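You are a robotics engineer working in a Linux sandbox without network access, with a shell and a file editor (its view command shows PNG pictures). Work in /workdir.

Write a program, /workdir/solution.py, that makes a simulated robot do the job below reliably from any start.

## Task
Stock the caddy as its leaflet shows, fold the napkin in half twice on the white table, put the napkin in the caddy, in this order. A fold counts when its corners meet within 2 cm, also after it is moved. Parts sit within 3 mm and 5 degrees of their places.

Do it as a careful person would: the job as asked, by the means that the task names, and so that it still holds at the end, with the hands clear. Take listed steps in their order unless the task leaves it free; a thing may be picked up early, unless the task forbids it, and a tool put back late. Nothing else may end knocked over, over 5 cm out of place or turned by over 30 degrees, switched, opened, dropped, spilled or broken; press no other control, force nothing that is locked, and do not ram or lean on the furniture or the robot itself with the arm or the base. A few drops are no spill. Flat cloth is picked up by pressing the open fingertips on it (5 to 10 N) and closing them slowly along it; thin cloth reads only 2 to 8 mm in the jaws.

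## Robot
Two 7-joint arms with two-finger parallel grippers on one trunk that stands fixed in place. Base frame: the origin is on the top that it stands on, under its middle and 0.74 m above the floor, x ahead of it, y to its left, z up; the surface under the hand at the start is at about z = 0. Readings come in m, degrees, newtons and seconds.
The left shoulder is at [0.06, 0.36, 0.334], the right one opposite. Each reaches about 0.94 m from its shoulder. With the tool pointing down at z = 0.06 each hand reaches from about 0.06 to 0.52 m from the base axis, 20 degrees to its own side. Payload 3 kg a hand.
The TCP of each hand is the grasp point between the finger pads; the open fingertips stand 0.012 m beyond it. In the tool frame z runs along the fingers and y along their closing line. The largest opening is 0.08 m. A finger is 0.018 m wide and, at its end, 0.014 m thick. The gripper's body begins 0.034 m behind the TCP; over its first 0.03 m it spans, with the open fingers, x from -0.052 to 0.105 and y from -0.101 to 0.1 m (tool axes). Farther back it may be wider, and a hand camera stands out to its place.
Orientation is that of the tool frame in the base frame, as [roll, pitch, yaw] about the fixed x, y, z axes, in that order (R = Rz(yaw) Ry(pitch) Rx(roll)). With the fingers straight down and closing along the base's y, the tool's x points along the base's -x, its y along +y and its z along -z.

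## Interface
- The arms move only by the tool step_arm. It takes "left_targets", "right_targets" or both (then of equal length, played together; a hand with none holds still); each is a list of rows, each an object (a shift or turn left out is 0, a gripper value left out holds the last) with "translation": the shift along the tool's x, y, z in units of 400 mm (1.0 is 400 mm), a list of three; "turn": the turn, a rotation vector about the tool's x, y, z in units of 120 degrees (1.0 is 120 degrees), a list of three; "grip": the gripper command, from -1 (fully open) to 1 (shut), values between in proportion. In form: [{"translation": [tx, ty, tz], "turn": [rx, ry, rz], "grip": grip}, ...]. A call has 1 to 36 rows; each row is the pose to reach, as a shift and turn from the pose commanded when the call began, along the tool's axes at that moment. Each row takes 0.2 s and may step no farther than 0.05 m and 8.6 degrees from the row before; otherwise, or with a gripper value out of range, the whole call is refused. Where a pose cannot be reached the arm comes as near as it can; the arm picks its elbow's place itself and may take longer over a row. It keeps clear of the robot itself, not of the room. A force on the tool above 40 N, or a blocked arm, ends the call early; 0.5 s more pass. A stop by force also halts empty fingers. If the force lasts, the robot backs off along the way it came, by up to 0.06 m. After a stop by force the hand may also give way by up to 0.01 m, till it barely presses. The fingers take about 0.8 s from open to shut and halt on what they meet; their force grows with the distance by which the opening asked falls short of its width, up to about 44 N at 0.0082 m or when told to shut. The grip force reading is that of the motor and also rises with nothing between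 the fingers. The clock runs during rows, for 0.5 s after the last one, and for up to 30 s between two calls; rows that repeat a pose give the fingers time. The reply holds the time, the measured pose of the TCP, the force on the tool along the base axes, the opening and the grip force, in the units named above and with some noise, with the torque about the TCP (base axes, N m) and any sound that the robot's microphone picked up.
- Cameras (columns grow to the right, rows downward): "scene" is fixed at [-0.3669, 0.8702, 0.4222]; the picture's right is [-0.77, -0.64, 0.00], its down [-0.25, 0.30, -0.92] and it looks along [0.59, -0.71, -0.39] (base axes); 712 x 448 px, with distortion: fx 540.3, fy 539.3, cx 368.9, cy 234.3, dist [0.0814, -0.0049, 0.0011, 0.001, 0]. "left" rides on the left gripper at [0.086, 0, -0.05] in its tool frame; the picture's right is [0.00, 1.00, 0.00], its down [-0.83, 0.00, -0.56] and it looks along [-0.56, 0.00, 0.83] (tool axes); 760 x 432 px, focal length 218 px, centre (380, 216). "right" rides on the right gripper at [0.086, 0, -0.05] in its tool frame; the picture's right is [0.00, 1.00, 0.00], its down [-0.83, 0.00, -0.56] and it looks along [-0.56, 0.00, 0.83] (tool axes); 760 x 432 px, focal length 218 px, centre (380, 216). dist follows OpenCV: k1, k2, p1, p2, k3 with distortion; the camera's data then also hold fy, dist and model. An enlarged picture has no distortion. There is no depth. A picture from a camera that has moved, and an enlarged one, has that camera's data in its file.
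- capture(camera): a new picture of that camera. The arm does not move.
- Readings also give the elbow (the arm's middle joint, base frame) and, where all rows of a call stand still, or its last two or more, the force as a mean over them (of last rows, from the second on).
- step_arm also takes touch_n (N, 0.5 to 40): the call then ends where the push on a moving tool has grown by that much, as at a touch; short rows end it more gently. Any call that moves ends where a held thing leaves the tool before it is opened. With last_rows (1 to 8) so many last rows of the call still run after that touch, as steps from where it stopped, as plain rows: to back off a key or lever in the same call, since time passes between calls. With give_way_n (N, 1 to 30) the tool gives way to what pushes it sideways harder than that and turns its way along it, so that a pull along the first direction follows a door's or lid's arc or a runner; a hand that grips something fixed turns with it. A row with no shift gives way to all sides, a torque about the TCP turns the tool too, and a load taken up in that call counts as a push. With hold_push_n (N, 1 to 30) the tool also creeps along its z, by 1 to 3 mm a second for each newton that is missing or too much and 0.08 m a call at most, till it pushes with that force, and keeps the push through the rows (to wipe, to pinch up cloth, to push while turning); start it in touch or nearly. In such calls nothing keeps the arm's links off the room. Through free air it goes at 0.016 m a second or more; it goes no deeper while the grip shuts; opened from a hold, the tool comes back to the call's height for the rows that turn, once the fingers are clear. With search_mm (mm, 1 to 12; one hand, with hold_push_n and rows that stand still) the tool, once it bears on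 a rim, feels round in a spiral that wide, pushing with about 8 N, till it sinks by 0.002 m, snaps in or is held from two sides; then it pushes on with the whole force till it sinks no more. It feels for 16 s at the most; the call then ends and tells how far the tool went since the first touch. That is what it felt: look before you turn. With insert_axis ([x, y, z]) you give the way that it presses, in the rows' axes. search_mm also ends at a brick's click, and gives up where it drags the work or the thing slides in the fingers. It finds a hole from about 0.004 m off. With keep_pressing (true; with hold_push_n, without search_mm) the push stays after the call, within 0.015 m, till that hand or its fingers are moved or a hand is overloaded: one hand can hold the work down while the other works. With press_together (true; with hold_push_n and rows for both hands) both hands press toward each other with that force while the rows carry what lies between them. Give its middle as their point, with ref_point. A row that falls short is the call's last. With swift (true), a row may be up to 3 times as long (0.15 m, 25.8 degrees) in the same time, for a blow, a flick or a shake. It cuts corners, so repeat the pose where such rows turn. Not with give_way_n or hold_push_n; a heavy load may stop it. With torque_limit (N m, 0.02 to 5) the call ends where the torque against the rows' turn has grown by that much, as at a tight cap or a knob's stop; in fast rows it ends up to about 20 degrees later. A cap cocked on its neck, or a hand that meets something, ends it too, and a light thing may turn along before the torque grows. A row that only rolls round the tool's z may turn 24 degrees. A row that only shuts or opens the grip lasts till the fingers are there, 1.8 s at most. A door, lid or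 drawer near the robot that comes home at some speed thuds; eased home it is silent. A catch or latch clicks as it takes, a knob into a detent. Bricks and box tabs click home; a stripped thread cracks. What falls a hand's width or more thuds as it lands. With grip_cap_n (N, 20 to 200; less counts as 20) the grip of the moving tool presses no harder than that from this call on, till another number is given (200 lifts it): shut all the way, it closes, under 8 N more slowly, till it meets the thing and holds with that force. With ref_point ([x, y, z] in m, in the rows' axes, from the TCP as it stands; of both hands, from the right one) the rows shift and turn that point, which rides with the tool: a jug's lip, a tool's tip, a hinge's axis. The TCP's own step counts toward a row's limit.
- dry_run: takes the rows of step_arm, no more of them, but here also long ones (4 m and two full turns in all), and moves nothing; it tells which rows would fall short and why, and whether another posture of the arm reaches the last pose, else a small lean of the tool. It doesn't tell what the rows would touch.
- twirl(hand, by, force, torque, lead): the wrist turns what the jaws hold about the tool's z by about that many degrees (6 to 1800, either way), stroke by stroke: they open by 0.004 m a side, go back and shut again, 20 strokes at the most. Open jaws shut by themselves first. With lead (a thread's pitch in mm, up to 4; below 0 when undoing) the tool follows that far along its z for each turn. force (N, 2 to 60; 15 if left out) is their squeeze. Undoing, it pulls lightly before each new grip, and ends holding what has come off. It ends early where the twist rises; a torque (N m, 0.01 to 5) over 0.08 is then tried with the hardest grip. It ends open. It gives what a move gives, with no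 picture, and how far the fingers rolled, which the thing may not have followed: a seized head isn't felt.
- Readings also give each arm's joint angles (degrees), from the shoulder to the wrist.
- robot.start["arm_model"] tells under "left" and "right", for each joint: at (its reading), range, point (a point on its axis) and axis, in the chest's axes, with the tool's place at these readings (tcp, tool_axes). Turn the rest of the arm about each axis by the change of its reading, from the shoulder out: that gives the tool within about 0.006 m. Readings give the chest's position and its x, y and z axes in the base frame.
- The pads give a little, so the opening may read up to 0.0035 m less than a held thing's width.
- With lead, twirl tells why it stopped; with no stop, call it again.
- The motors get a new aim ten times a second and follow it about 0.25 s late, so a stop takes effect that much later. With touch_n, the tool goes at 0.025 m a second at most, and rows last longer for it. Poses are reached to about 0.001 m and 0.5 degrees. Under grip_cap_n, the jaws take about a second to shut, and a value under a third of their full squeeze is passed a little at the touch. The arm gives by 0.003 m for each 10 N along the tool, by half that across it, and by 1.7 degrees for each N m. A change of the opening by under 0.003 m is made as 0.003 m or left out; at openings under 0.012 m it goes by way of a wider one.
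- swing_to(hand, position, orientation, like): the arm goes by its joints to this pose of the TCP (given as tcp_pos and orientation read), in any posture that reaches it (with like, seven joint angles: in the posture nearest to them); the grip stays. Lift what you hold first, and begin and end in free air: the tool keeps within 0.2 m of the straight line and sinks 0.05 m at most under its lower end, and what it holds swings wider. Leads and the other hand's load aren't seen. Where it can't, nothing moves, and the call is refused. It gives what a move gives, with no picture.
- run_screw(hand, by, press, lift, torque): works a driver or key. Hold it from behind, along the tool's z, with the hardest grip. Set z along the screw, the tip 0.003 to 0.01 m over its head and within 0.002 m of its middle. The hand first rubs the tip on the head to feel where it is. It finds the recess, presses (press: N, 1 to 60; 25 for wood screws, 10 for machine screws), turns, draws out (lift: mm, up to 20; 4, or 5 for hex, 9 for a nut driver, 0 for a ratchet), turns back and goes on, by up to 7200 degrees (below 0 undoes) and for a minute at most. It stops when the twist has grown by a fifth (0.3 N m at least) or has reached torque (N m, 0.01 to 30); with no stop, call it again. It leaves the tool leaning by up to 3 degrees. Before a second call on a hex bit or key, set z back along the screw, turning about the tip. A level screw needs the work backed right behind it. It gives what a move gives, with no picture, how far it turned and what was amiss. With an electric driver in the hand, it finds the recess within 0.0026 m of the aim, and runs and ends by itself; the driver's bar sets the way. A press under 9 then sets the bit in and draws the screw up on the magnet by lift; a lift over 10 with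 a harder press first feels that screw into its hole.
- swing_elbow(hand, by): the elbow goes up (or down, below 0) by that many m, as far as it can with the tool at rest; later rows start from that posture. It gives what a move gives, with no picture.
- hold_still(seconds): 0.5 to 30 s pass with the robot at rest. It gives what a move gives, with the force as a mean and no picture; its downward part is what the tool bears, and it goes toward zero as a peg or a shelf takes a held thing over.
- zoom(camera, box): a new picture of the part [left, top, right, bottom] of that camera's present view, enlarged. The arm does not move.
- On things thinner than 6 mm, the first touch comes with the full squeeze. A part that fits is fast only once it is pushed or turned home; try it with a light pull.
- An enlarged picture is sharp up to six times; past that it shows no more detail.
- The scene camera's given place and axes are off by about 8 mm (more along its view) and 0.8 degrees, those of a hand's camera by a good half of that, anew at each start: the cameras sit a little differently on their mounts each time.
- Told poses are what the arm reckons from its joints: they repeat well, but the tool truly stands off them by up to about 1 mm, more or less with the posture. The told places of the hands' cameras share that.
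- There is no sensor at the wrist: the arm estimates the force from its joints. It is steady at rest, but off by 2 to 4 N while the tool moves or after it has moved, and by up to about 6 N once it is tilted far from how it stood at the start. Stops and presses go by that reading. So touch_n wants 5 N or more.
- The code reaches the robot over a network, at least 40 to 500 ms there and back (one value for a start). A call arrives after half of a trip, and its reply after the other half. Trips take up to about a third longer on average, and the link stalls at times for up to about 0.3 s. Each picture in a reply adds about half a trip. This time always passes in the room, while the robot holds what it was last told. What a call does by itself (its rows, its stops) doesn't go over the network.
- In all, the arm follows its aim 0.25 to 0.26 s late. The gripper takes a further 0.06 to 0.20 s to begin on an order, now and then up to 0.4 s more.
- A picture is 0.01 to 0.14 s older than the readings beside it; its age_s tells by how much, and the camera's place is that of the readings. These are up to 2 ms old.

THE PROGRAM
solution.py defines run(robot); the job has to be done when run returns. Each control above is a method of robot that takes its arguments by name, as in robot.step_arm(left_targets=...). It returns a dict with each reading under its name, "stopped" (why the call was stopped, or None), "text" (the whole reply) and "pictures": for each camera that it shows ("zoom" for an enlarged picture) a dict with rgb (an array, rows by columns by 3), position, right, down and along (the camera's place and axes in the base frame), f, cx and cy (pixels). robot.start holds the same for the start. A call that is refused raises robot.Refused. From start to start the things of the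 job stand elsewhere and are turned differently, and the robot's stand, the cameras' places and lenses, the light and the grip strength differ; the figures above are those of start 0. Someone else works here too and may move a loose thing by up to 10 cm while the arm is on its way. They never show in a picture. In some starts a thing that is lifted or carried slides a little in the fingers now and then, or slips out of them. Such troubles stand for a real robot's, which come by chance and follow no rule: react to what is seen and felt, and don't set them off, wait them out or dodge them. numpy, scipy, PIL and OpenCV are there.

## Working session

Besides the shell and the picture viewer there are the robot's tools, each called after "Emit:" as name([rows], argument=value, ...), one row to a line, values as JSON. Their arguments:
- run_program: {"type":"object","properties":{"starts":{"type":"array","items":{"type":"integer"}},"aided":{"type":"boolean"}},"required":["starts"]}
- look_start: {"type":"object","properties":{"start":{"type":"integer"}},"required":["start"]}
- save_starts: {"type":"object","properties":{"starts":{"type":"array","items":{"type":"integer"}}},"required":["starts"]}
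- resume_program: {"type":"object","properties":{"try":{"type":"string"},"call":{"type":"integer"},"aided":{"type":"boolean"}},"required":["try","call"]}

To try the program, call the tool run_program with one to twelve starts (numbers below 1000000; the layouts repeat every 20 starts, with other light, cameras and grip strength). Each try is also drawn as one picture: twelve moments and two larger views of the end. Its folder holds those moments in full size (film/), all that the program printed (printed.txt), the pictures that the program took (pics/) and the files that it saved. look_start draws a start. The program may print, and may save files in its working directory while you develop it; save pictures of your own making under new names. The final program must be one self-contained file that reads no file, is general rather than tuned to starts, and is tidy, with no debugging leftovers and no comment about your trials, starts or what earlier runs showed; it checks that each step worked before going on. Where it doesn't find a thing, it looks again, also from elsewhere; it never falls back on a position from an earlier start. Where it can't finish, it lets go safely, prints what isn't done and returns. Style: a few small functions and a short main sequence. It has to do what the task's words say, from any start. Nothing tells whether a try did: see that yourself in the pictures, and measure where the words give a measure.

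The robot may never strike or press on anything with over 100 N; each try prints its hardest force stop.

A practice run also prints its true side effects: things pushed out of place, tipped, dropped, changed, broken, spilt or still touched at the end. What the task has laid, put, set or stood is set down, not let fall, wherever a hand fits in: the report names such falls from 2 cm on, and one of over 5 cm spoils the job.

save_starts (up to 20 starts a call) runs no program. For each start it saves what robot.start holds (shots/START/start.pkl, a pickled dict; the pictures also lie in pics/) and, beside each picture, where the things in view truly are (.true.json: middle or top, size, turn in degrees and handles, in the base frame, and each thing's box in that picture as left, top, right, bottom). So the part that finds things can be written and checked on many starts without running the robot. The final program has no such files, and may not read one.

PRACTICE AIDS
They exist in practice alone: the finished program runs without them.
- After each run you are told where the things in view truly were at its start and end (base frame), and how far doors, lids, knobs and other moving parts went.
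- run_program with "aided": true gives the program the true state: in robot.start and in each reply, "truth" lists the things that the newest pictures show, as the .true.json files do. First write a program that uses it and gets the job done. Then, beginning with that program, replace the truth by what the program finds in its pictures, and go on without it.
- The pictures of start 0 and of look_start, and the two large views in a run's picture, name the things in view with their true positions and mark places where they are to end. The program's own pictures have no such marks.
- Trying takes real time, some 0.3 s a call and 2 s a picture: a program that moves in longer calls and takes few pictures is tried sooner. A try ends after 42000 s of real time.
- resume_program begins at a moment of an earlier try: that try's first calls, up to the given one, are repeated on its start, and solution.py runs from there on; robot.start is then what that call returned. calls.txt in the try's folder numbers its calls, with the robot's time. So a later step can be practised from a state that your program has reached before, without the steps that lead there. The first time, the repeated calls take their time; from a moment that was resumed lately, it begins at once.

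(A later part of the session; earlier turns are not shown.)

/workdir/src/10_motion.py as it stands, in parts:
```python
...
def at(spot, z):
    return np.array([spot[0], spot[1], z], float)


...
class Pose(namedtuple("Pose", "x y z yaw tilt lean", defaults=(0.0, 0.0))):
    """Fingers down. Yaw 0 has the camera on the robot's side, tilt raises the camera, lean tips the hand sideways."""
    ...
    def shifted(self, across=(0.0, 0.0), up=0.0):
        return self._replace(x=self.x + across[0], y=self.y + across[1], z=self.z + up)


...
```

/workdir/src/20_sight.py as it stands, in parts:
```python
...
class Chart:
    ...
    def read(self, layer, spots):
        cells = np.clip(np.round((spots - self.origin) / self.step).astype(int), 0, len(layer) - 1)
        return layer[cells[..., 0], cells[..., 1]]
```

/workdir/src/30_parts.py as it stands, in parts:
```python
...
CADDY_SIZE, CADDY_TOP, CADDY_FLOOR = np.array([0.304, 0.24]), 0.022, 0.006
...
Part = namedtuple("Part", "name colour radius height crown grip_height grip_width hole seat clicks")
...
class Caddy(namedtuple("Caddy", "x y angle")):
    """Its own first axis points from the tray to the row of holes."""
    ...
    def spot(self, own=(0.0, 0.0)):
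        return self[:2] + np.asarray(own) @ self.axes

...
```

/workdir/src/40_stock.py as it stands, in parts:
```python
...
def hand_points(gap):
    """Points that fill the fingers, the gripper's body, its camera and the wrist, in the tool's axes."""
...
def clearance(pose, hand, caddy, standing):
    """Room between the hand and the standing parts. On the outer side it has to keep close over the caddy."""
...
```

```bash
cd /workdir && for f in src/*.py; do echo "#### $f"; cat $f; done
```

```text
#### src/10_motion.py
"""Stocks the table caddy as its leaflet shows, folds the napkin in half twice and lays it in the caddy."""
from collections import namedtuple
from itertools import combinations, product

import cv2
import numpy as np
from scipy import ndimage
from scipy.optimize import least_squares
from scipy.spatial.transform import Rotation

SIDE = {"left": 1, "right": -1}
UP = np.array([0.0, 0.0, 1.0])
WIDEST = 0.08
FLIP = Rotation.from_euler("y", 180, degrees=True)


class Trouble(Exception):
    """A step did not work."""


def at(spot, z):
    return np.array([spot[0], spot[1], z], float)


def towards(degrees):
    angle = np.radians(degrees)
    return np.stack([np.cos(angle), np.sin(angle)], -1)


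def heading(vector):
    return np.degrees(np.arctan2(vector[1], vector[0]))


def length(vector):
    return np.linalg.norm(vector, axis=-1)


def wrapped(degrees, middle=0.0, period=360.0):
    return (degrees - middle + period / 2) % period - period / 2 + middle


# ---------------------------------------------------------------- arms

class Pose(namedtuple("Pose", "x y z yaw tilt lean", defaults=(0.0, 0.0))):
    """Fingers down. Yaw 0 has the camera on the robot's side, tilt raises the camera, lean tips the hand sideways."""

    @property
    def place(self):
        return np.array(self[:3])

    @property
    def spot(self):
        return np.array(self[:2])

    @property
    def turn(self):
        return Rotation.from_euler("xyz", [self.lean, self.tilt, self.yaw], degrees=True) * FLIP

    def height(self, z):
        return self._replace(z=z)

    def shifted(self, across=(0.0, 0.0), up=0.0):
        return self._replace(x=self.x + across[0], y=self.y + across[1], z=self.z + up)


class Linkage:
    """One arm's kinematics, to tell beforehand what posture a move leads to."""

    def __init__(self, hand, start):
        self.side = SIDE[hand]
        self.model = {key: np.array(value) for key, value in start["arm_model"][hand].items()}
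        self.chest = np.array(start["chest position"]), np.array(start["chest axes"]).T
        self.shoulder = (self.chest[0] + self.chest[1] @ self.model["point"][0])[:2]

    def forward(self, joints):
        model, (shift, turn), axes, points = self.model, self.chest, [], []
        spins = Rotation.from_rotvec(model["axis"] * (joints - model["at"])[:, None], degrees=True).as_matrix()
        for axis, point, spin in zip(model["axis"], model["point"], spins):
            axes.append(turn @ axis)
            points.append(turn @ point + shift)
            shift, turn = shift + turn @ (point - spin @ point), turn @ spin
        return turn @ model["tcp"] + shift, turn @ model["tool_axes"].T, np.array(axes), np.array(points)

    def solve(self, joints, pose, rounds=3):
        joints, place, turn = np.array(joints, float), pose.place, pose.turn.as_matrix()
        for _ in range(rounds):
            tcp, tool, axes, points = self.forward(joints)
            miss = np.r_[place - tcp, Rotation.from_matrix(turn @ tool.T).as_rotvec()]
            slope = np.vstack([np.cross(axes, tcp - points).T, axes.T])
            step = np.degrees(slope.T @ np.linalg.solve(slope @ slope.T + 1e-5 * np.eye(6), miss))
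            joints += step / max(1.0, np.abs(step).max() / 20)
        return joints

    def middle_yaw(self, spot):
        return heading(spot - self.shoulder) + self.side * self.model["range"][6].mean()

    def unwound(self, pose):
        """The same pose with its yaw counted the way round that the wrist can turn."""
        return pose._replace(yaw=wrapped(pose.yaw, self.middle_yaw(pose.spot)))

    def easy_posture(self, pose):
        """Joint angles for a pose with the elbow straight up."""
        pose, bearing = self.unwound(pose), heading(pose.spot - self.shoulder)
        joints = np.array([-self.side * bearing, 10, 0, 120, 0, 50, self.side * (pose.yaw - bearing)])
        for _ in range(4):
            joints[0], joints[2] = joints[0] + joints[2] / 2, joints[2] / 2
            joints = self.solve(joints, pose, 5)
        return joints

    def follows(self, joints, poses):
        """Whether the arm gets through the poses with its joints off their ends and its elbow tucked in."""
        low, high = self.model["range"].T
        for pose in poses:
            joints = self.solve(joints, pose)
            tcp, _, _, points = self.forward(joints)
            if (length(tcp - pose.place) > 0.003 or (joints < low + 2).any() or (joints > high - 2).any()
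                    or self.side * (points[3][1] - self.shoulder[1]) > 0.17):
                return False
        return True


def between(routes, speed=0.2):
    """Cuts routes of equally many poses, one for each hand, into rows."""
    routes = np.array(routes, float)
    rows = []
    for first, last in zip(routes.swapaxes(0, 1), routes.swapaxes(0, 1)[1:]):
        step = last - first
        count = int(max(length(step[:, :3]).max() / (0.2 * speed), length(step[:, 3:]).max() / 7.5)) + 1
        rows += [first + step * (row + 1) / count for row in range(count)]
    return [[Pose(*pose) for pose in track] for track in np.swapaxes(rows, 0, 1)]


class Arms:
    """The robot's controls in base coordinates, with its newest readings."""

    def __init__(self, robot):
        self.robot = robot
        self.now = dict(robot.start)
        self.links = {hand: Linkage(hand, robot.start) for hand in SIDE}
        self.mount = {hand: np.zeros(6) for hand in SIDE}

    def call(self, name, **arguments):
        try:
            reply = getattr(self.robot, name)(**arguments)
        except self.robot.Refused as refusal:
            raise Trouble(f"{name} was refused: {refusal}") from None
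        self.now.update(reply)
        return reply

    def pose(self, hand):
        turn = Rotation.from_euler("xyz", self.now[hand + "_orientation"], degrees=True)
        lean, tilt, yaw = (turn * FLIP).as_euler("xyz", degrees=True)
        return self.links[hand].unwound(Pose(*self.now[hand + "_tcp_pos"], yaw, tilt, lean))

    def gap(self, hand):
        return self.now[hand + "_finger_gap"]

    def rows(self, hand, poses, gaps):
        here = self.pose(hand)
        back = here.turn.inv()
        rows = [{"translation": (back.apply(pose.place - here.place) / 0.4).tolist(),
                 "turn": ((back * pose.turn).as_rotvec(degrees=True) / 120).tolist()} for pose in poses]
        for row, gap in zip(rows, gaps):
            row["grip"] = float(np.clip(1 - 2 * gap / WIDEST, -1, 1))
        return rows

    def travel(self, routes, speed=0.2, gap=None, **options):
        """Takes the hands together through their poses on straight lines."""
        lines = [[self.pose(hand), *map(self.links[hand].unwound, route)] for hand, route in routes.items()]
        tracks = dict(zip(routes, between(lines, speed)))
        for hand, track in tracks.items():
            if not self.links[hand].follows(self.now[hand + "_joint angles"], track):
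                raise Trouble(f"the {hand} arm cannot make a move safely")
        for first in range(0, len(track), 36):
            reply = self.call("step_arm", **options, **{
                hand + "_targets": self.rows(hand, track[first:first + 36], [] if gap is None else [gap])
                for hand, track in tracks.items()})
            if "out of reach" in reply["text"] or reply["stopped"] and "touch_n" not in options:
                raise Trouble(f"a move ended early: {reply['stopped'] or 'out of reach'}")
            if reply["stopped"]:
                break
        return reply

    def move(self, hand, *route, **options):
        return self.travel({hand: route}, **options)

    def swing(self, hand, pose):
        """Goes through free air by the joints, which also brings the elbow back up."""
        self.call("swing_to", hand=hand, position=pose.place.tolist(),
                  orientation=pose.turn.as_euler("xyz", degrees=True).tolist(),
                  like=self.links[hand].easy_posture(pose).tolist())
        if length(self.pose(hand).place - pose.place) > 0.01:
            raise Trouble(f"the {hand} arm did not get where it was sent")

    def grip(self, hands, gaps, **options):
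        targets = {hand + "_targets": self.rows(hand, [self.pose(hand)] * len(gaps), gaps) for hand in hands}
        return self.call("step_arm", **targets, **options)
#### src/20_sight.py


# ---------------------------------------------------------------- sight

class View:
    """A hand camera's picture. The mount is the camera's shift and turn from its told pose, in its own axes."""

    def __init__(self, picture, mount):
        self.rgb = np.asarray(picture["rgb"], np.float32)
        self.told = np.array(picture["position"]), np.array([picture[key] for key in ("right", "down", "along")])
        self.focal, self.centre = picture["f"], np.array([picture["cx"], picture["cy"]])
        self.remount(mount)

    def remount(self, mount):
        place, axes = self.told
        self.place = place + mount[:3] @ axes
        self.axes = Rotation.from_rotvec(mount[3:]).as_matrix() @ axes

    def pixels(self, points):
        seen = (points - self.place) @ self.axes.T
        return seen[..., :2] / np.maximum(seen[..., 2:], 1e-3) * self.focal + self.centre

    def spots(self, pixels, z):
        """Where the rays through these pixels meet a level plane."""
        rays = (pixels - self.centre) / self.focal @ self.axes[:2] + self.axes[2]
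        return self.place[:2] + rays[..., :2] * ((z - self.place[2]) / rays[..., 2])[..., None]

    def colours(self, spots, z):
        """The picture sampled at a two-dimensional array of spots on a level plane; black outside it."""
        points = np.concatenate([spots, np.full(spots.shape[:-1] + (1,), z)], -1)
        return cv2.remap(self.rgb, self.pixels(points).astype(np.float32), None, cv2.INTER_LINEAR)


class Chart:
    """A view redrawn from straight above, rows along x and columns along y."""

    def __init__(self, view, middle, reach, z, step=0.001):
        self.origin, self.step = np.asarray(middle) - reach, step
        count = int(2 * reach / step) + 1
        self.grid = self.origin + step * np.dstack(np.indices((count, count)))
        self.rgb = view.colours(self.grid, z)

    def outline(self, mask):
        contours, _ = cv2.findContours(mask.astype(np.uint8), cv2.RETR_EXTERNAL, cv2.CHAIN_APPROX_NONE)
        return self.origin + self.step * max(contours, key=cv2.contourArea)[:, 0, ::-1]

    def read(self, layer, spots):
        cells = np.clip(np.round((spots - self.origin) / self.step).astype(int), 0, len(layer) - 1)
        return layer[cells[..., 0], cells[..., 1]]
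#### src/30_parts.py


# ---------------------------------------------------------------- the caddy and its parts

CADDY_SIZE, CADDY_TOP, CADDY_FLOOR = np.array([0.304, 0.24]), 0.022, 0.006
TRAY_MIDDLE = (-0.029, 0.0)
HOLES = [((0.12, 0.0864), 0.0185), ((0.12, 0.0288), 0.0185), ((0.12, -0.0288), 0.0205), ((0.12, -0.0864), 0.0235)]

# Heights count from a part's foot. The crown is the circle on top; seat is the height of the foot once in place.
Part = namedtuple("Part", "name colour radius height crown grip_height grip_width hole seat clicks")
PARTS = [
    Part("salt shaker", "white", 0.0175, 0.068, 0.015, 0.046, 0.035, 0, CADDY_FLOOR, False),
    Part("pepper shaker", "black", 0.0175, 0.068, 0.015, 0.046, 0.035, 1, CADDY_FLOOR, False),
    Part("honey pot", "yellow", 0.0225, 0.05, 0.0225, 0.042, 0.045, 3, CADDY_FLOOR, False),
    Part("sauce bottle", "red", 0.0195, 0.115, 0.009, 0.106, 0.018, 2, CADDY_FLOOR, False),
    Part("honey pot lid", "yellow", 0.0225, 0.029, 0.008, 0.028, 0.016, 3, 0.05, False),
    Part("salt cap", "white", 0.017, 0.015, 0.017, 0.016, 0.034, 0, 0.064, True),
    Part("pepper cap", "white", 0.017, 0.015, 0.017, 0.016, 0.034, 1, 0.064, True),
    Part("sauce cap", "black", 0.012, 0.018, 0.012, 0.016, 0.024, 2, 0.106, True),
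]


class Caddy(namedtuple("Caddy", "x y angle")):
    """Its own first axis points from the tray to the row of holes."""

    @property
    def axes(self):
        return towards(np.array([self.angle, self.angle + 90]))

    @property
    def corners(self):
        return self.spot(np.array([(1, 1), (1, -1), (-1, -1), (-1, 1)]) * CADDY_SIZE / 2)

    def spot(self, own=(0.0, 0.0)):
        return self[:2] + np.asarray(own) @ self.axes

    def beyond(self, spots, size=CADDY_SIZE):
        return (np.abs((spots - self[:2]) @ self.axes.T) - size / 2).max(-1)
#### src/40_stock.py


# ---------------------------------------------------------------- stocking

HOVER = 0.045


def hand_points(gap):
    """Points that fill the fingers, the gripper's body, its camera and the wrist, in the tool's axes."""
    boxes = [((-0.009, 0.009), (gap / 2, gap / 2 + 0.014), (-0.01, 0.012)),
             ((-0.01, 0.01), (gap / 2, gap / 2 + 0.03), (-0.034, -0.015)),
             ((-0.03, 0.03), (0, 0.101), (-0.1, -0.034)),
             ((-0.055, -0.03), (0, 0.016), (-0.08, -0.045)),
             ((0.075, 0.11), (0, 0.016), (-0.08, -0.045)),
             ((0.03, 0.11), (0, 0.016), (-0.1, -0.07)),
             ((-0.05, 0.05), (0, 0.05), (-0.28, -0.27))]
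    half = np.array([point for box in boxes
                     for point in product(*(np.linspace(*span, int(np.ptp(span) / 0.012) + 2) for span in box))])
    return np.vstack([half, half * (1, -1, 1)])


def clearance(pose, hand, caddy, standing):
    """Room between the hand and the standing parts. On the outer side it has to keep close over the caddy."""
    points = pose.place + pose.turn.apply(hand)
    room = [points[:, 1].min() - caddy.corners[:, 1].min() + 0.045, points[:, 2].min()]
    for part, foot in standing:
        away, over = length(points[:, :2] - foot[:2]), points[:, 2] - foot[2]
        room += [np.maximum(away - part.radius, over - 0.75 * part.height).min(),
                 np.maximum(away - part.crown, over - part.height).min()]
    return min(room)


def carrying_route(part, pick, put, standing):
    """From the grasp to above the place, no higher than it takes to pass over what stands near the way."""
    way = np.linspace(pick.spot, put.spot, 20)
    tops = [put.z + 0.03]
    for other, foot in standing:
        near = length(way - foot[:2]).min() < other.radius + part.radius + 0.012
        tops.append(foot[2] + other.height + (part.grip_height if near else -0.01))
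    level = max(tops) + 0.015
    bend = pick.shifted(0.15 * (put.spot - pick.spot)) if pick.tilt else pick
    return [pick.shifted(up=0.025), bend.height(level), put.height(level)]


def plan_transfer(links, part, source, target, caddy, standing):
    """The roomiest and most upright way of holding the hand in which the arm can make the whole transfer."""
    hand = hand_points(part.grip_width + 0.014)
    spins = (0, 60, -60, 120, -120) if part.seat > CADDY_FLOOR else (0,)
    options = []
    for tilt in (0, 5, 10, 20, 30):
        ends = [{yaw: links.unwound(Pose(*foot, yaw, tilt).shifted(up=part.grip_height)) for yaw in range(0, 360, 5)}
                for foot in (source, target)]
        rooms = [{yaw: clearance(pose, hand, caddy, standing) for yaw, pose in end.items()} for end in ends]
        for yaw, spin in product(ends[0], spins):
            pick, put = ends[0][yaw], ends[1][(yaw + spin) % 360]
            room = min(rooms[0][yaw], rooms[1][(yaw + spin) % 360], 0.012)
            strain = sum(abs(pose.yaw - heading(pose.spot - links.shoulder)) for pose in (pick, put))
            if room > 0.002:
                options.append((tilt + abs(spin) / 3 + strain / 20 - 3000 * room, pick, put))
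    for _, pick, put in sorted(options):
        above = pick.shifted(up=HOVER)
        route = [above, pick, *carrying_route(part, pick, put, standing), put]
        if links.follows(links.easy_posture(above), between([route])[0]):
            return pick, put
    raise Trouble(f"there is no safe way to move the {part.name}")
#### src/50_clothsight.py


# ---------------------------------------------------------------- seeing the napkin

Tip = namedtuple("Tip", "spot inward angle")


def tints(rgb, blur=1.0):
    """Red over green and green over blue, as logarithms, with the light's own cast taken out."""
    logs = np.log(cv2.GaussianBlur(rgb, (0, 0), blur) + 6)
    ratios = -np.diff(logs)
    whitest = logs[..., 2] >= np.percentile(logs[..., 2], 85)
    return np.moveaxis(ratios - np.median(ratios[whitest], 0), 2, 0)


def disc(radius):
    return cv2.getStructuringElement(cv2.MORPH_ELLIPSE, (2 * radius + 1,) * 2)


class Napkin:
    """The checked cloth as it lies in a chart."""

    def __init__(self, chart):
        red, yellow = tints(chart.rgb)
        self.chart, self.dye = chart, red - 0.6 * np.maximum(yellow, 0)
        stripes = cv2.morphologyEx((self.dye > 0.09).astype(np.uint8), cv2.MORPH_OPEN, disc(1))
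        patches, count = ndimage.label(cv2.morphologyEx(stripes, cv2.MORPH_CLOSE, disc(10)))
        checks = ndimage.sum_labels(self.dye > 0.5, patches, np.arange(count + 1))
        if checks[1:].max(initial=0) < 1000:
            raise Trouble("the napkin is not in sight")
        self.mask = ndimage.binary_fill_holes(patches == 1 + checks[1:].argmax())
        self.outline = chart.outline(self.mask)
        self.area = self.mask.sum() * chart.step ** 2
        self.middle = chart.grid[self.mask].mean(0)

    def tips(self):
        """The outline's sharp points, each with the heading that leads into the cloth and its angle."""
        around = towards(np.arange(0, 360, 5)) * np.array([0.02, 0.028, 0.036])[:, None, None]
        covered = self.chart.read(self.mask, self.outline[:, None, None] + around)
        angles = 360 * covered.mean((1, 2))
        tips = []
        for index in np.argsort(angles):
            spot = self.outline[index]
            if angles[index] < 140 and all(length(spot - tip.spot) > 0.03 for tip in tips):
                tips.append(Tip(spot, heading(around[covered[index]].sum(0)), angles[index]))
        return tips

    def bears(self, pose, width):
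        """How much of the worse placed fingertip would stand on cloth."""
        along, across = np.meshgrid(np.linspace(-0.008, 0.008, 5), width / 2 + np.linspace(0.001, 0.013, 5))
        pad = along[..., None] * towards(pose.yaw) + across[..., None] * towards(pose.yaw + 90)
        return min(self.chart.read(self.mask, pose.spot + side * pad).mean() for side in (1, -1))
```

```bash
cd /workdir && cat exp/dev.py exp/cl.py exp/e11.py build.sh pr.sh sh.sh cs.sh off.py viz.py mont.py
```

```text
import time, pickle
np.set_printoptions(precision=4, suppress=True, linewidth=200)
LOG=[]
_call=Arms.call
STD=('time_s','left_','right_','chest','left j','right j')
def _dbg(self,name,**kw):
    t=time.time()
    r=_call(self,name,**kw)
    LOG.append((name,kw,{k:v for k,v in self.now.items() if k not in('pictures','arm_model')}))
    if name in('step_arm','hold_still','swing_to','swing_elbow') and VERB:
        hs=[h for h in SIDE if h+'_targets' in kw or kw.get('hand')==h] or SIDE
        extra=' | '.join(l for l in r['text'].split('\n') if not l.startswith(STD))
        opt={k:v for k,v in kw.items() if 'targets' not in k and k not in('position','orientation','like','hand','insert_axis')}
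        print(f"#{len(LOG)} t={r['time_s']}",*[f"{h[0]} {self.pose(h).place} {np.round(self.pose(h)[3:]).astype(int)} F{r[h+'_ft_force']} g{self.gap(h)}/{r[h+'_grasp_force']}" for h in hs],opt or '',extra[:170])
    return r
Arms.call=_dbg
VERB=True
def dump():
    pickle.dump(LOG,open('log.pkl','wb'))
def truth(arms,name):
    return [t for t in arms.now['truth'] if t['name']==name]
def run(robot):
    t=time.time()
    try: main(Arms(robot))
    except Exception as e:
        import traceback; print('EXC',repr(e),[(f.name,f.lineno) for f in traceback.extract_tb(e.__traceback__)])
    finally:
        dump(); print('real',time.time()-t, time.strftime('%H:%M:%S')); print('.\n'*3+' '*2500)
KEYS= [(0.5487, -0.1106, 0.3148), (0.5551, -0.0698, 0.2702), (0.5526, -0.0891, 0.3403), (0.5119, -0.0772, 0.2455), (0.6273, -0.0347, 0.3399), (0.5533, -0.0859, 0.2898), (0.4854, -0.0008, 0.3099), (0.5508, -0.1007, 0.2924), (0.5492, -0.1087, 0.2578), (0.5919, -0.1164, 0.2392), (0.5491, -0.1075, 0.2732), (0.5564, -0.0925, 0.2858), (0.4851, -0.0014, 0.3195), (0.5563, -0.06, 0.2754), (0.567, -0.0413, 0.3465), (0.4853, -0.0061, 0.2427), (0.523, -0.022, 0.3162), (0.5816, -0.1031, 0.344), (0.5497, -0.1054, 0.3307), (0.55, -0.1029, 0.328)]
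def which(a): return int(np.argmin(np.linalg.norm(np.array(KEYS)-a.pose('left').place,axis=1)))

def P(*v): return np.array(v,float)
def nap(a):
    t=truth(a,'napkin')
    if t:
        c=np.array(t[0]['own_corners'])
        print('   napkin',t[0]['own_corners'],t[0]['lies_open'],t[0]['top_z'])
        return c
WC=P(0.39,-0.15);WV=40
def wp(v,u): return WC+v*towards(WV)+u*towards(WV+90)
def vu(p): p=np.array(p)[...,:2]-WC; return np.round(1000*np.stack([p@towards(WV),p@towards(WV+90)],-1)).astype(int).tolist()
def nap(a):
    t=truth(a,'napkin')
    if t:
        c=np.array(t[0]['own_corners'])
        print('   napkin vu',vu(c),'z',c[:,2],'open',t[0]['lies_open'],'top',t[0]['top_z'],{k:v for k,v in t[0].items() if k not in('name','centre','corners','top_z','own_corners','lies_open','box')})
        return c
def pinch(a,h,pose,w=0.035,push=6,hi=0.1):
    for k in range(3):
        a.move(h,pose.height(hi if k==0 else 0.04),pose.height(0.019),gap=w)
        a.grip([h],[w]*5+list(np.linspace(w,0,int(round(w/0.0035))+1)[1:]),hold_push_n=push)
        a.move(h,pose.height(0.025),gap=0)
        if a.gap(h)>0.001: return True
PARK={'left':Pose(0.33,0.14,0.25,-45),'right':Pose(0.5,-0.38,0.25,0)}
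LOOK=Pose(0.46,-0.15,0.3,0,30)
def top(a,park=True):
    if park:
        if a.pose('left').z<0.12: a.move('left',a.pose('left').height(0.12))
        a.swing('left',PARK['left'])
    if a.pose('right').z<0.12: a.move('right',a.pose('right').height(0.12),gap=0.08)
    a.swing('right',LOOK)
    a.call('zoom',camera='right',box=[130,40,630,324]); return nap(a)
def see(a,box=(130,30,630,314),mid=WC,reach=0.3):
    r=a.call('zoom',camera='right',box=list(box))
    return Napkin(Chart(View(r['pictures']['zoom'],a.mount['right']),mid,reach,0.002))
def snap(t,c):
    d=length(c[:,:2]-t.spot)
    return t._replace(spot=c[d.argmin(),:2]) if d.min()<0.016 else t
def spread(a,inset=0.028,w=0.028):
    c=top(a)
    a.swing('right',Pose(0.45,-0.5,0.27,0))
    g=c[2][:2]+inset*towards(-150)
    pinch(a,'left',Pose(*g,0,-150),w)
    far,near=P(0.52,-0.23),P(0.24,0.06); d=(near-far)/length(near-far); yaw=-35
    for attempt in range(3):
        a.move('left',a.pose('left').height(0.15),Pose(*(far+0.04*d),0.48,yaw,-25))
        a.move('left',Pose(*far,0.44,yaw,-25),Pose(*(near-0.05*d),0.07,yaw),Pose(*near,0.05,yaw),speed=0.15)
        a.swing('right',Pose(0.52,-0.2,0.25,0,30)); a.grip(['right'],[0.08])
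        n=see(a,(180,60,620,310)); c=nap(a)
        tips=[t for t in n.tips() if 0.26<length(t.spot-near)<0.34]
        print([(vu(t.spot),round(t.angle),round(length(t.spot-near),3)) for t in n.tips()])
        if tips:
            t=snap(min(tips,key=lambda t:abs(t.angle-90)),c)
            if pinch(a,'right',Pose(*(t.spot+inset*towards(t.inward)),0,wrapped(t.inward,10,180)),w): break
        a.move('right',a.pose('right').height(0.15)); a.swing('right',Pose(0.45,-0.5,0.27,0))
    Y={'left':WV-90,'right':WV-90+(180 if a.pose('right').yaw>40 else 0)}
    a.travel({h:[a.pose(h).height(0.15),Pose(*wp(0,SIDE[h]*0.125),0.38,Y[h])] for h in SIDE})
    a.travel({h:[Pose(*wp(0,SIDE[h]*0.17),0.38,Y[h])] for h in SIDE},speed=0.025,touch_n=5)
    d=length(a.pose('left').spot-a.pose('right').spot)/2-0.003
    print('half',d)
    a.travel({h:[Pose(*wp(v,SIDE[h]*d),z,Y[h]) for v,z in[(0,0.38),(-0.15,0.36),(-0.14,0.28),(0.10,0.03),(0.145,0.018)]] for h in SIDE},speed=0.15)
    a.grip(SIDE,[0.035])
    return top(a)
def pinch2(a,g,w,push=6):
    a.travel({h:[p.height(0.1),p.height(0.019)] for h,p in g.items()},gap=w)
    for h in g:
        a.grip([h],[w]*5+list(np.linspace(w,0,int(round(w/0.0035))+1)[1:]),hold_push_n=push)
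        if a.gap(h)<=0.001: pinch(a,h,g[h],w+0.007,hi=0.04)
def arc(p,q,apex,n=10):
    out=[]
    for f in np.linspace(0,1,n+1)[1:]:
        s=0.5*f+0.5*(1-np.cos(np.pi*f))/2
        r=Pose(*(np.array(p)+(np.array(q)-np.array(p))*s))
        out.append(r.shifted(up=apex*np.sin(np.pi*f)))
    return out
def near(c,v,u): return c[length(c[:,:2]-wp(v,u)).argmin(),:2]
def gaps(c): print('   GAPS',{f'{i}{j}':int(1000*length(c[i]-c[j])) for i,j in combinations(range(4),2) if length(c[i]-c[j])<0.12})
def nip(a,g,w=0.05,push=8,hi=0.08):
    a.travel({h:[p.height(hi),p.height(0.019)] for h,p in g.items()},gap=w)
    a.grip(list(g),[w]*5+list(np.linspace(w,0,int(round(w/0.0035))+1)[1:]),hold_push_n=push)
def draglay(a,h,d,drop,run,z1=0.02):
    p=a.pose(h)
    return [p.height(drop+0.03).shifted(-0.02*d),p.height(drop+0.03).shifted((run-drop-0.05)*d),p.height(drop-0.02).shifted((run-drop+0.02)*d),p.height(0.035).shifted((run-0.025)*d),p.height(z1).shifted(run*d)]
def nip(a,g,w=0.05,push=8,hi=0.08):
    a.travel({h:[p.height(hi),p.height(0.019)] for h,p in g.items()},gap=w)
    wait=5
    for _ in range(5):
        r=a.grip(list(g),[w]*wait+list(np.linspace(w,0,max(1,int(w/0.0034))+1)[1:]),hold_push_n=push)
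        if not r['stopped']: break
        w=min(a.gap(h) for h in g); wait=0
    return all(a.gap(h)>0.001 for h in g)
def main(a):
    c=nap(a)
    q={k:near(c,k[0]*.16,k[1]*.16) for k in product((1,-1),repeat=2)}
    n=see(a)
    m={h:(q[1,k]+q[-1,k])/2 for h,k in SIDE.items()}
    U=m['left']-m['right'];U/=length(U);y=heading(U);V=towards(y-90)
    g={h:Pose(*(m[h]-SIDE[h]*0.022*U),0,y-180) for h in SIDE}
    a.swing('right',g['right'].height(0.14)); a.swing('left',g['left'].height(0.14))
    nip(a,g)
    for h in SIDE: a.call('capture',camera=h)
    nap(a)
    a.travel({h:draglay(a,h,V,0.15,0.09) for h in SIDE},speed=0.12)
    a.grip(SIDE,[0.04])
    c=top(a); gaps(c)
    n=see(a)
    o=np.array(truth(a,'napkin')[0]['corners']); print('outline',vu(o))
    g={'right':Pose(*o[:,:2].mean(0),0,y-90)}
    a.swing('right',g['right'].height(0.14))
    nip(a,g,0.06)
    a.call('capture',camera='right'); nap(a)
    r=draglay(a,'right',U,0.15,0.06,0.024)
    a.move('right',r[0],speed=0.12); a.call('zoom',camera='scene',box=[300,60,560,224]); nap(a)
    a.move('right',*r[1:],speed=0.12)
    a.grip(['right'],[0.04])
    c=top(a,False); gaps(c)
#!/bin/bash
cat src/[0-8]*.py exp/dev.py "$@" > solution.py && python3 -m py_compile solution.py && date
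#!/bin/bash
for d in "$@"; do if [ -d runs/$d ]; then L=runs/$d/printed.txt; else L=$(ls runs/$d*/printed.txt); fi; for f in $L; do echo "== $f"; grep -v '^[. ]*$' $f | cut -c1-${W:-280}; done; done
#!/bin/bash
W=600 ./pr.sh "$@" | sed -E "s/o\[[^]]*\] //g; s/stopped in row ([0-9]+) \((left|right) hand\): the force on the tool changed by as much.*/TOUCH/; s/, 'insert_axis': \[[^]]*\]//; s/stops so far: [0-9]+, the hardest at [0-9]+ N//" | cut -c1-${C:-260}
#!/bin/bash
C=400 ./sh.sh "$@" | grep -E -v "^#" --line-buffered -c >/dev/null
C=400 ./sh.sh "$@" | awk '!/^#/ || /hold_push|stopped|reach/' | sed -E "s/F\[[^]]*\]//g; s/ +/ /g; s/\{\}//; s/\{'hold_push_n': ([0-9]+)\}/P\1/; s/; the commanded.*//; s/np.float64//g" | cut -c1-${X:-200}
import glob,pickle,json,sys,time
for f in sorted(glob.glob('src/[0-8]*.py')): exec(compile(open(f).read(),f,'exec'))
np.set_printoptions(precision=2,suppress=True,linewidth=200)
START=pickle.load(open('shots/0/start.pkl','rb'))
LK={h:Linkage(h,START) for h in SIDE}
def loadpic(f):
    from PIL import Image
    p={k:(np.array(v) if isinstance(v,list) else v) for k,v in json.load(open(f[:-4]+'.json')).items()}
    p['rgb']=np.array(Image.open(f).convert('RGB'));return p
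from off import *
from PIL import Image
def px(c,s): return tuple(int(round(x)) for x in ((np.array(s)[:2]-c.origin)/c.step)[::-1])
def drawnap(n,label=''):
    c=n.chart; im=np.ascontiguousarray(c.rgb.astype(np.uint8))
    cv2.polylines(im,[np.array([px(c,s) for s in n.outline])],True,(0,160,0),1)
    for t in n.tips():
        cv2.line(im,px(c,t.spot),px(c,t.spot+0.03*towards(t.inward)),(0,0,255),2)
        cv2.putText(im,'%d'%t.angle,px(c,t.spot),0,0.45,(0,0,0),1)
    cv2.putText(im,label,(3,14),0,0.45,(0,0,255),1)
    return im
def sheet(ims,cols,out='view/m.jpg',scale=1):
    h=max(i.shape[0] for i in ims);w=max(i.shape[1] for i in ims)
    S=np.zeros((h*((len(ims)+cols-1)//cols),w*cols,3),np.uint8)
    for k,i in enumerate(ims): S[k//cols*h:k//cols*h+i.shape[0],k%cols*w:k%cols*w+i.shape[1]]=np.clip(i,0,255)
    if scale!=1: S=cv2.resize(S,None,fx=scale,fy=scale,interpolation=cv2.INTER_AREA)
    Image.fromarray(S).save(out,quality=88)
import sys,glob
from PIL import Image, ImageDraw
def mont(files,out,cols=2,W=760,rot=0):
    ims=[Image.open(f).convert('RGB') for f in files]
    H=max(int(W*i.height/i.width) for i in ims)
    rows=(len(ims)+cols-1)//cols
    im=Image.new('RGB',(W*cols,H*rows))
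    for k,(i,f) in enumerate(zip(ims,files)):
        j=i.resize((W,int(W*i.height/i.width)),Image.LANCZOS).rotate(rot)
        ImageDraw.Draw(j).text((3,3),f.split('/')[-1],fill=(0,255,0))
        im.paste(j,((k%cols)*W,(k//cols)*H))
    im.save(out,quality=90)
if __name__=='__main__':
    mont(sys.argv[3:],'view/m.jpg',int(sys.argv[1]),int(sys.argv[2]))
```

```bash
cd /workdir && cat exp/old/e7.py; cat shots/0/pics/*right*.true.json | head -c 3000; ls shots/0 shots/0/pics runs
```

```text
def nap(a):
    t=truth(a,'napkin')
    if t:
        c=np.array(t[0]['own_corners'])
        print('   napkin',t[0]['own_corners'],t[0]['lies_open'],t[0]['top_z'],'vu',np.round(1000*np.c_[(c-W)@V,(c-W)@U]).astype(int).tolist())
        return c
def P(*v): return np.array(v,float)
def unit(v): return np.asarray(v,float)/np.linalg.norm(v)
def heading(v): return np.degrees(np.arctan2(v[1],v[0]))
W=P(0.37,-0.145,0);V=unit(P(1,1,0));U=unit(P(-1,1,0));SIDE={'left':1,'right':-1}
def wp(v,u,z): return W+v*V+u*U+z*UP
def pinch(a,g,w=0.03,n=3,push=7,hi=0.12):
    a.travel({h:[(at(xy,hi),R,w),(at(xy,0.019),None,w)] for h,(xy,R) in g.items()})
    a.grip(list(g),[w]*5+list(np.linspace(w,0,n+1)[1:]),hold_push_n=push)
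def top(a,xy=(0.44,-0.15),z=0.3):
    a.travel({'left':[(at(a.place('left'),0.15),None),(np.array([0.33,0.12,0.3]),down(-45),0.08)],'right':[(at(a.place('right'),0.15),None),(at(xy,z),down(0,30),0.08)]})
    a.call('zoom',camera='right',box=[200,30,560,330]); return nap(a)
def stretch(a,most):
    u=unit(a.place('left')-a.place('right')); d=(most-np.linalg.norm(a.place('left')-a.place('right')))/2
    a.travel({h:[(a.place(h)+SIDE[h]*d*u,None)] for h in HANDS},speed=0.025,touch_n=5)
    d=np.linalg.norm(a.place('left')-a.place('right'))
    a.call('hold_still',seconds=0.5)
    print('dist',d); return d
def show(a,name):
    a.call('zoom',camera='right',box=[230,170,530,340])
    print('    ',name,[(t['centre'],t['tilt'],t['yaw'],t['foot_top_z']) for t in truth(a,name)])
def put(a,name,src,dst,zg,w,Rp,Rq,rise,seat,off,cap=False):
    h='right'; print('---',name)
    a.travel({h:[(at(a.place(h),0.16),None),(at(src,0.16),Rp,w+0.016),(at(src,zg+0.045),None)]})
    a.call('zoom',camera='right',box=[230,120,530,290])
    a.move(h,at(src,zg),speed=0.1)
    a.grip([h],[0])
    dst=P(*dst)+off
    z=zg+rise
    a.travel({h:[(at(src,z+0.012),None),(at(dst,z+0.012),Rq)]})
    show(a,name)
    a.move(h,at(dst,z+0.003),speed=0.05)
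    r=a.move(h,at(dst,zg+seat-0.003),speed=0.02,touch_n=6)
    ax=list(Rq.inv().apply(-UP))
    if a.place(h)[2]>z-0.003:
        a.grip([h],[None]*3,hold_push_n=8,search_mm=5,insert_axis=ax)
    if cap:
        a.grip([h],[None]*8,hold_push_n=28,insert_axis=ax)
    a.grip([h],[w+0.012])
    a.move(h,a.place(h)+0.05*UP)
    show(a,name)
def main(a):
    s=which(a)
    if s==4:
        a.travel({'right':[(P(0.4,-0.22,0.25),down(0))],'left':[(P(0.4,0.0,0.36),down(-90,-56))]})
        for yaw in (0,90,-90):
            a.move('right',[0.4,-0.22,0.25],down(yaw)); a.call('zoom',camera='left',box=[250,140,510,290])
        a.move('left',[0.33,0.12,0.3],down(-45))
    off={4:P(0,0),1:P(0.0015,0),2:P(0,0.003)}[s]
    H=[(0.475,-0.52+y) for y in(.0862,.0288,-.0288,-.0862)]
    put(a,'white salt shaker',(.402,-.447),H[0],0.052,0.035,down(-90),down(-90),0.016,0,off)
    put(a,'black pepper shaker',(.402,-.52),H[1],0.052,0.035,down(-90),down(-90),0.016,0,off)
    put(a,'hot sauce bottle',(.402,-.593),H[2],0.112,0.022,down(-90),down(-90),0.016,0,off)
    put(a,'honey pot',(.328,-.56),H[3],0.048,0.045,down(-115),down(-115),0.016,0,off)
    put(a,'honey pot lid',(.328,-.48),H[3],0.034,0.016,down(-115),down(-115),0.05,0.044,off)
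    put(a,'steel shaker cap',(.254,-.447),H[0],0.022,0.034,down(0,18),down(60,18),0.068,0.056,off,True)
    put(a,'steel shaker cap',(.254,-.52),H[1],0.022,0.034,down(0,18),down(60,18),0.068,0.056,off,True)
    put(a,'black sauce cap',(.254,-.593),H[2],0.022,0.024,down(-90),down(-90),0.115,0.1,off,True)
    a.move('right',[0.42,-0.52,0.2],down(0,20)); a.call('capture',camera='right')
{"time_s": 0.0, "things": [{"name": "white salt shaker", "centre": [0.402, -0.447, 0.04], "size": [0.035, 0.035, 0.068], "yaw": 90.0, "tilt": 0, "foot_top_z": [0.006, 0.074], "box": [357, 120, 387, 160]}, {"name": "black pepper shaker", "centre": [0.402, -0.52, 0.04], "size": [0.035, 0.035, 0.068], "yaw": 90.0, "tilt": 0, "foot_top_z": [0.006, 0.074], "box": [295, 121, 333, 160]}, {"name": "hot sauce bottle", "centre": [0.402, -0.593, 0.064], "size": [0.039, 0.039, 0.115], "yaw": -90.0, "tilt": 0, "foot_top_z": [0.006, 0.121], "box": [209, 119, 282, 172]}, {"name": "honey pot", "centre": [0.328, -0.56, 0.031], "size": [0.045, 0.045, 0.05], "yaw": 90.0, "tilt": 0, "foot_top_z": [0.006, 0.056], "box": [235, 42, 296, 96]}, {"name": "honey pot lid", "centre": [0.328, -0.48, 0.021], "size": [0.045, 0.045, 0.029], "yaw": 90.0, "tilt": 0, "foot_top_z": [0.006, 0.035], "box": [324, 45, 363, 92]}, {"name": "steel shaker cap", "centre": [0.254, -0.447, 0.014], "size": [0.034, 0.034, 0.015], "yaw": 90.0, "tilt": 0, "foot_top_z": [0.006, 0.021], "box": [361, 0, 379, 4]}, {"name": "steel shaker cap", "centre": [0.254, -0.52, 0.014], "size": [0.034, 0.034, 0.015], "yaw": 90.0, "tilt": 0, "foot_top_z": [0.006, 0.021], "box": [291, 0, 310, 5]}, {"name": "black sauce cap", "centre": [0.254, -0.593, 0.015], "size": [0.024, 0.024, 0.018], "yaw": 90.0, "tilt": 0, "foot_top_z": [0.006, 0.024]}, {"name": "napkin",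 "centre": [0.411, -0.239, 0.024], "corners": [[0.364, -0.354, 0.004], [0.427, -0.335, 0.037], [0.502, -0.132, 0.001], [0.403, -0.113, 0.015]], "top_z": 0.069, "own_corners": [[0.364, -0.354, 0.004], [0.411, -0.261, 0.001], [0.502, -0.132, 0.001], [0.342, -0.228, 0.006]], "lies_open": 0.22, "box": [444, 75, 619, 193]}, {"name": "white table", "top": [0.365, -0.085, 0.0], "size": [1.19, 0.83], "yaw": -90.0}, {"name": "caddy", "top": [0.328, -0.52, 0.006], "size": [0.228, 0.234], "yaw": -90.0}, {"name": "wooden table caddy", "centre": [0.357, -0.52, 0.011], "size": [0.24, 0.304, 0.022], "yaw": -90.0, "tilt": 0, "foot_top_z": [0.0, 0.022], "box": [176, 0, 417, 206]}, {"name": "leaflet", "centre": [0.659, 0.196, 0.133], "size": [0.42, 0.193, 0.265], "yaw": -97.0, "tilt": 0, "foot_top_z": [0.0, 0.265], "box": [564, 212, 760, 432]}]}runs:
002_start4
003_start4
003_start6
004_start6
005_start0
005_start1
005_start2
005_start3
005_start4
005_start5
006_start6
007_start1
007_start2
007_start4
008_start0
008_start1
008_start2
008_start3
009_start1
009_start11
009_start2
009_start3
009_start4
009_start6
010_start3
011_start2
012_start3
013_start3

shots/0:
pics
start.pkl

shots/0/pics:
000_left.json
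000_left.png
000_left.true.json
000_right.json
000_right.png
000_right.true.json
000_scene.json
000_scene.png
000_scene.true.json
```

View /workdir/start0/pics/000_right.png

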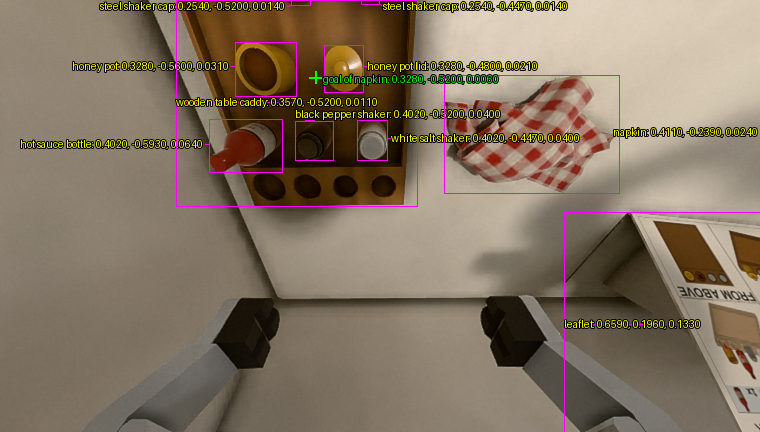

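View /workdir/start0/pics/000_left.png

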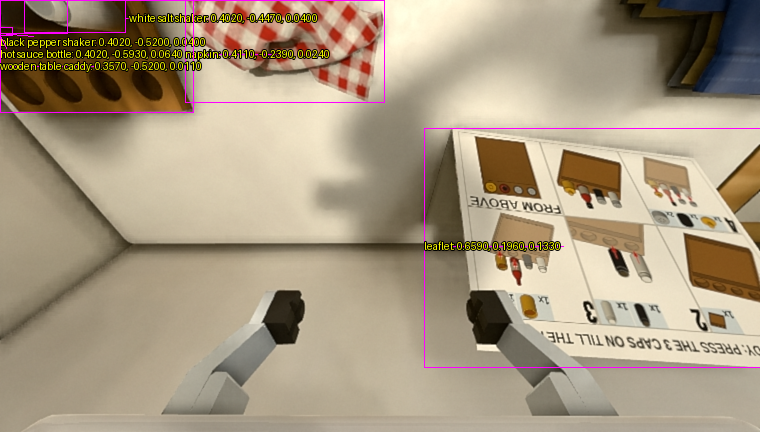

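```bash
cd /workdir && cat /tmp/pl.py; ls runs/002_start4/pics runs/003_start4/pics | head -60; python3 - <<'E'
from off import *
cad=Caddy(.357,-.52,0)
S=dict(zip([p.name for p in PARTS],[(.402,-.447),(.402,-.52),(.328,-.56),(.402,-.593),(.328,-.48),(.254,-.447),(.254,-.52),(.254,-.593)]))
st={p:at(S[p.name],.006) for p in PARTS}
for p in PARTS[:2]: st[p]=at(cad.spot(HOLES[p.hole][0]),p.seat)
p=PARTS[2]
hand=hand_points(p.grip_width+.014)
standing=[(q,f) for q,f in st.items() if q!=p]
for yaw in range(-180,180,10):
    print(yaw,[round(1000*clearance(Pose(*f,yaw,0).shifted(up=p.grip_height),hand,cad,standing)) for f in (st[p],at(cad.spot(HOLES[3][0]),.006))])
E
```

```text
from off import *
cad=Caddy(0.357,-0.52,0)
SRC=[(.402,-.447),(.402,-.52),(.328,-.56),(.402,-.593),(.328,-.48),(.254,-.447),(.254,-.52),(.254,-.593)]
where={p:at(s,0.006) for p,s in zip(PARTS,SRC)}
L=LK['right']
for p in PARTS:
    t=time.time()
    tg=at(cad.spot(HOLES[p.hole][0]),p.seat)
    st=[(o,f) for o,f in where.items() if o!=p and not (o.hole==p.hole and length(f[:2]-tg[:2])<0.01)]
    try:
        a,b=plan_transfer(L,p,where[p],tg,cad,st)
        hp=hand_points(p.grip_width+.014)
        rt=between([[a.shifted(up=HOVER),a,*carrying_route(p,a,b,st),b]])[0]
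        q=L.easy_posture(a.shifted(up=HOVER));Q=[]
        for x in rt: q=L.solve(q,x);Q.append(np.r_[q,L.forward(q)[3][3][1]])
        Q=np.array(Q)
        print(p.name,np.round(a[2:5],3),np.round(b[2:5],3),'room %.3f %.3f way %.3f'%(clearance(a,hp,cad,st),clearance(b,hp,cad,st),min(clearance(x,hp,cad,st) for x in rt)),'level %.3f'%carrying_route(p,a,b,st)[-1].z,'q4',Q[:,3].max().round(1),'elb',Q[:,7].min().round(2),'%.1fs'%(time.time()-t))
    except Trouble as e: print(e,time.time()-t)
    where[p]=tg
runs/002_start4/pics:
000_left.json
000_left.png
000_right.json
000_right.png
000_scene.json
000_scene.png
002_left.json
002_left.png
003_zoom.json
003_zoom.png
005_right.json
005_right.png
006_zoom.json
006_zoom.png
009_right.json
009_right.png
010_zoom.json
010_zoom.png
012_right.json
012_right.png
013_zoom.json
013_zoom.png
014_scene.json
014_scene.png

runs/003_start4/pics:
000_left.json
000_left.png
000_right.json
000_right.png
000_scene.json
000_scene.png
031_left.json
031_left.png
032_zoom.json
032_zoom.png
034_zoom.json
034_zoom.png
035_right.json
035_right.png
038_right.json
038_right.png
040_right.json
040_right.png
-180 [1, -22]
-170 [11, -26]
-160 [9, -27]
-150 [-2, -24]
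-140 [-10, -18]
-130 [-10, -10]
-120 [-10, -10]
-110 [-10, -10]
-100 [-10, -10]
-90 [-10, -10]
-80 [-4, -10]
-70 [7, -10]
-60 [14, 0]
-50 [7, -9]
-40 [4, -18]
-30 [6, -24]
-20 [6, -27]
-10 [4, -26]
0 [6, -22]
10 [12, -26]
20 [9, -27]
30 [-2, -24]
40 [-10, -18]
50 [-10, -16]
60 [-10, -25]
70 [-10, -30]
80 [-10, -33]
90 [-10, -31]
100 [-4, -33]
110 [7, -30]
120 [13, -25]
130 [1, -16]
140 [-2, -18]
150 [-3, -24]
160 [-3, -27]
170 [-4, -26]
```

```bash
cd /workdir && python3 - <<'E'
import re
s=open('src/30_parts.py').read()
a='    Part("honey pot", "yellow", 0.0225, 0.05, 0.0225, 0.042, 0.045, 3, CADDY_FLOOR, False),\n'
b='    Part("sauce bottle", "red", 0.0195, 0.115, 0.009, 0.106, 0.018, 2, CADDY_FLOOR, False),\n'
s=s.replace(a+b,b+a.replace('0.042','0.048'))
open('src/30_parts.py','w').write(s)
s=open('/tmp/pl.py').read().replace("(.328,-.56),(.402,-.593)","(.402,-.593),(.328,-.56)")
open('/tmp/pl.py','w').write(s)
E
python3 - < /tmp/pl.py; rm -f view/m.jpg; python3 mont.py 2 760 runs/002_start4/pics/003_zoom.png runs/002_start4/pics/006_zoom.png runs/002_start4/pics/010_zoom.png runs/002_start4/pics/013_zoom.png
```

```text
salt shaker [  0.05 -35.     0.  ] [  0.05 -35.     0.  ] room 0.012 0.012 way 0.012 level 0.126 q4 164.8 elb -0.39 0.2s
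pepper shaker [ 0.05 50.    5.  ] [ 0.05 50.    5.  ] room 0.010 0.009 way 0.009 level 0.126 q4 158.3 elb -0.42 0.2s
sauce bottle [  0.11 -60.     0.  ] [  0.11 -60.     0.  ] room 0.016 0.026 way 0.016 level 0.157 q4 153.8 elb -0.42 0.2s
honey pot [  0.05 -70.     0.  ] [  0.05 -70.     0.  ] room 0.025 0.003 way 0.003 level 0.126 q4 168.0 elb -0.46 0.2s
honey pot lid [  0.03 -90.     5.  ] [  0.08 -90.     5.  ] room 0.021 0.004 way 0.004 level 0.164 q4 171.6 elb -0.43 0.3s
salt cap [  0.02 -45.    30.  ] [  0.08 -45.    30.  ] room 0.007 0.012 way 0.007 level 0.126 q4 168.2 elb -0.43 2.1s
pepper cap [ 0.02 45.   30.  ] [ 0.08 45.   30.  ] room 0.007 0.008 way 0.007 level 0.126 q4 169.7 elb -0.44 1.2s
sauce cap [  0.02 -80.     5.  ] [  0.12 -80.     5.  ] room 0.009 0.032 way 0.009 level 0.167 q4 169.2 elb -0.48 0.3s
```

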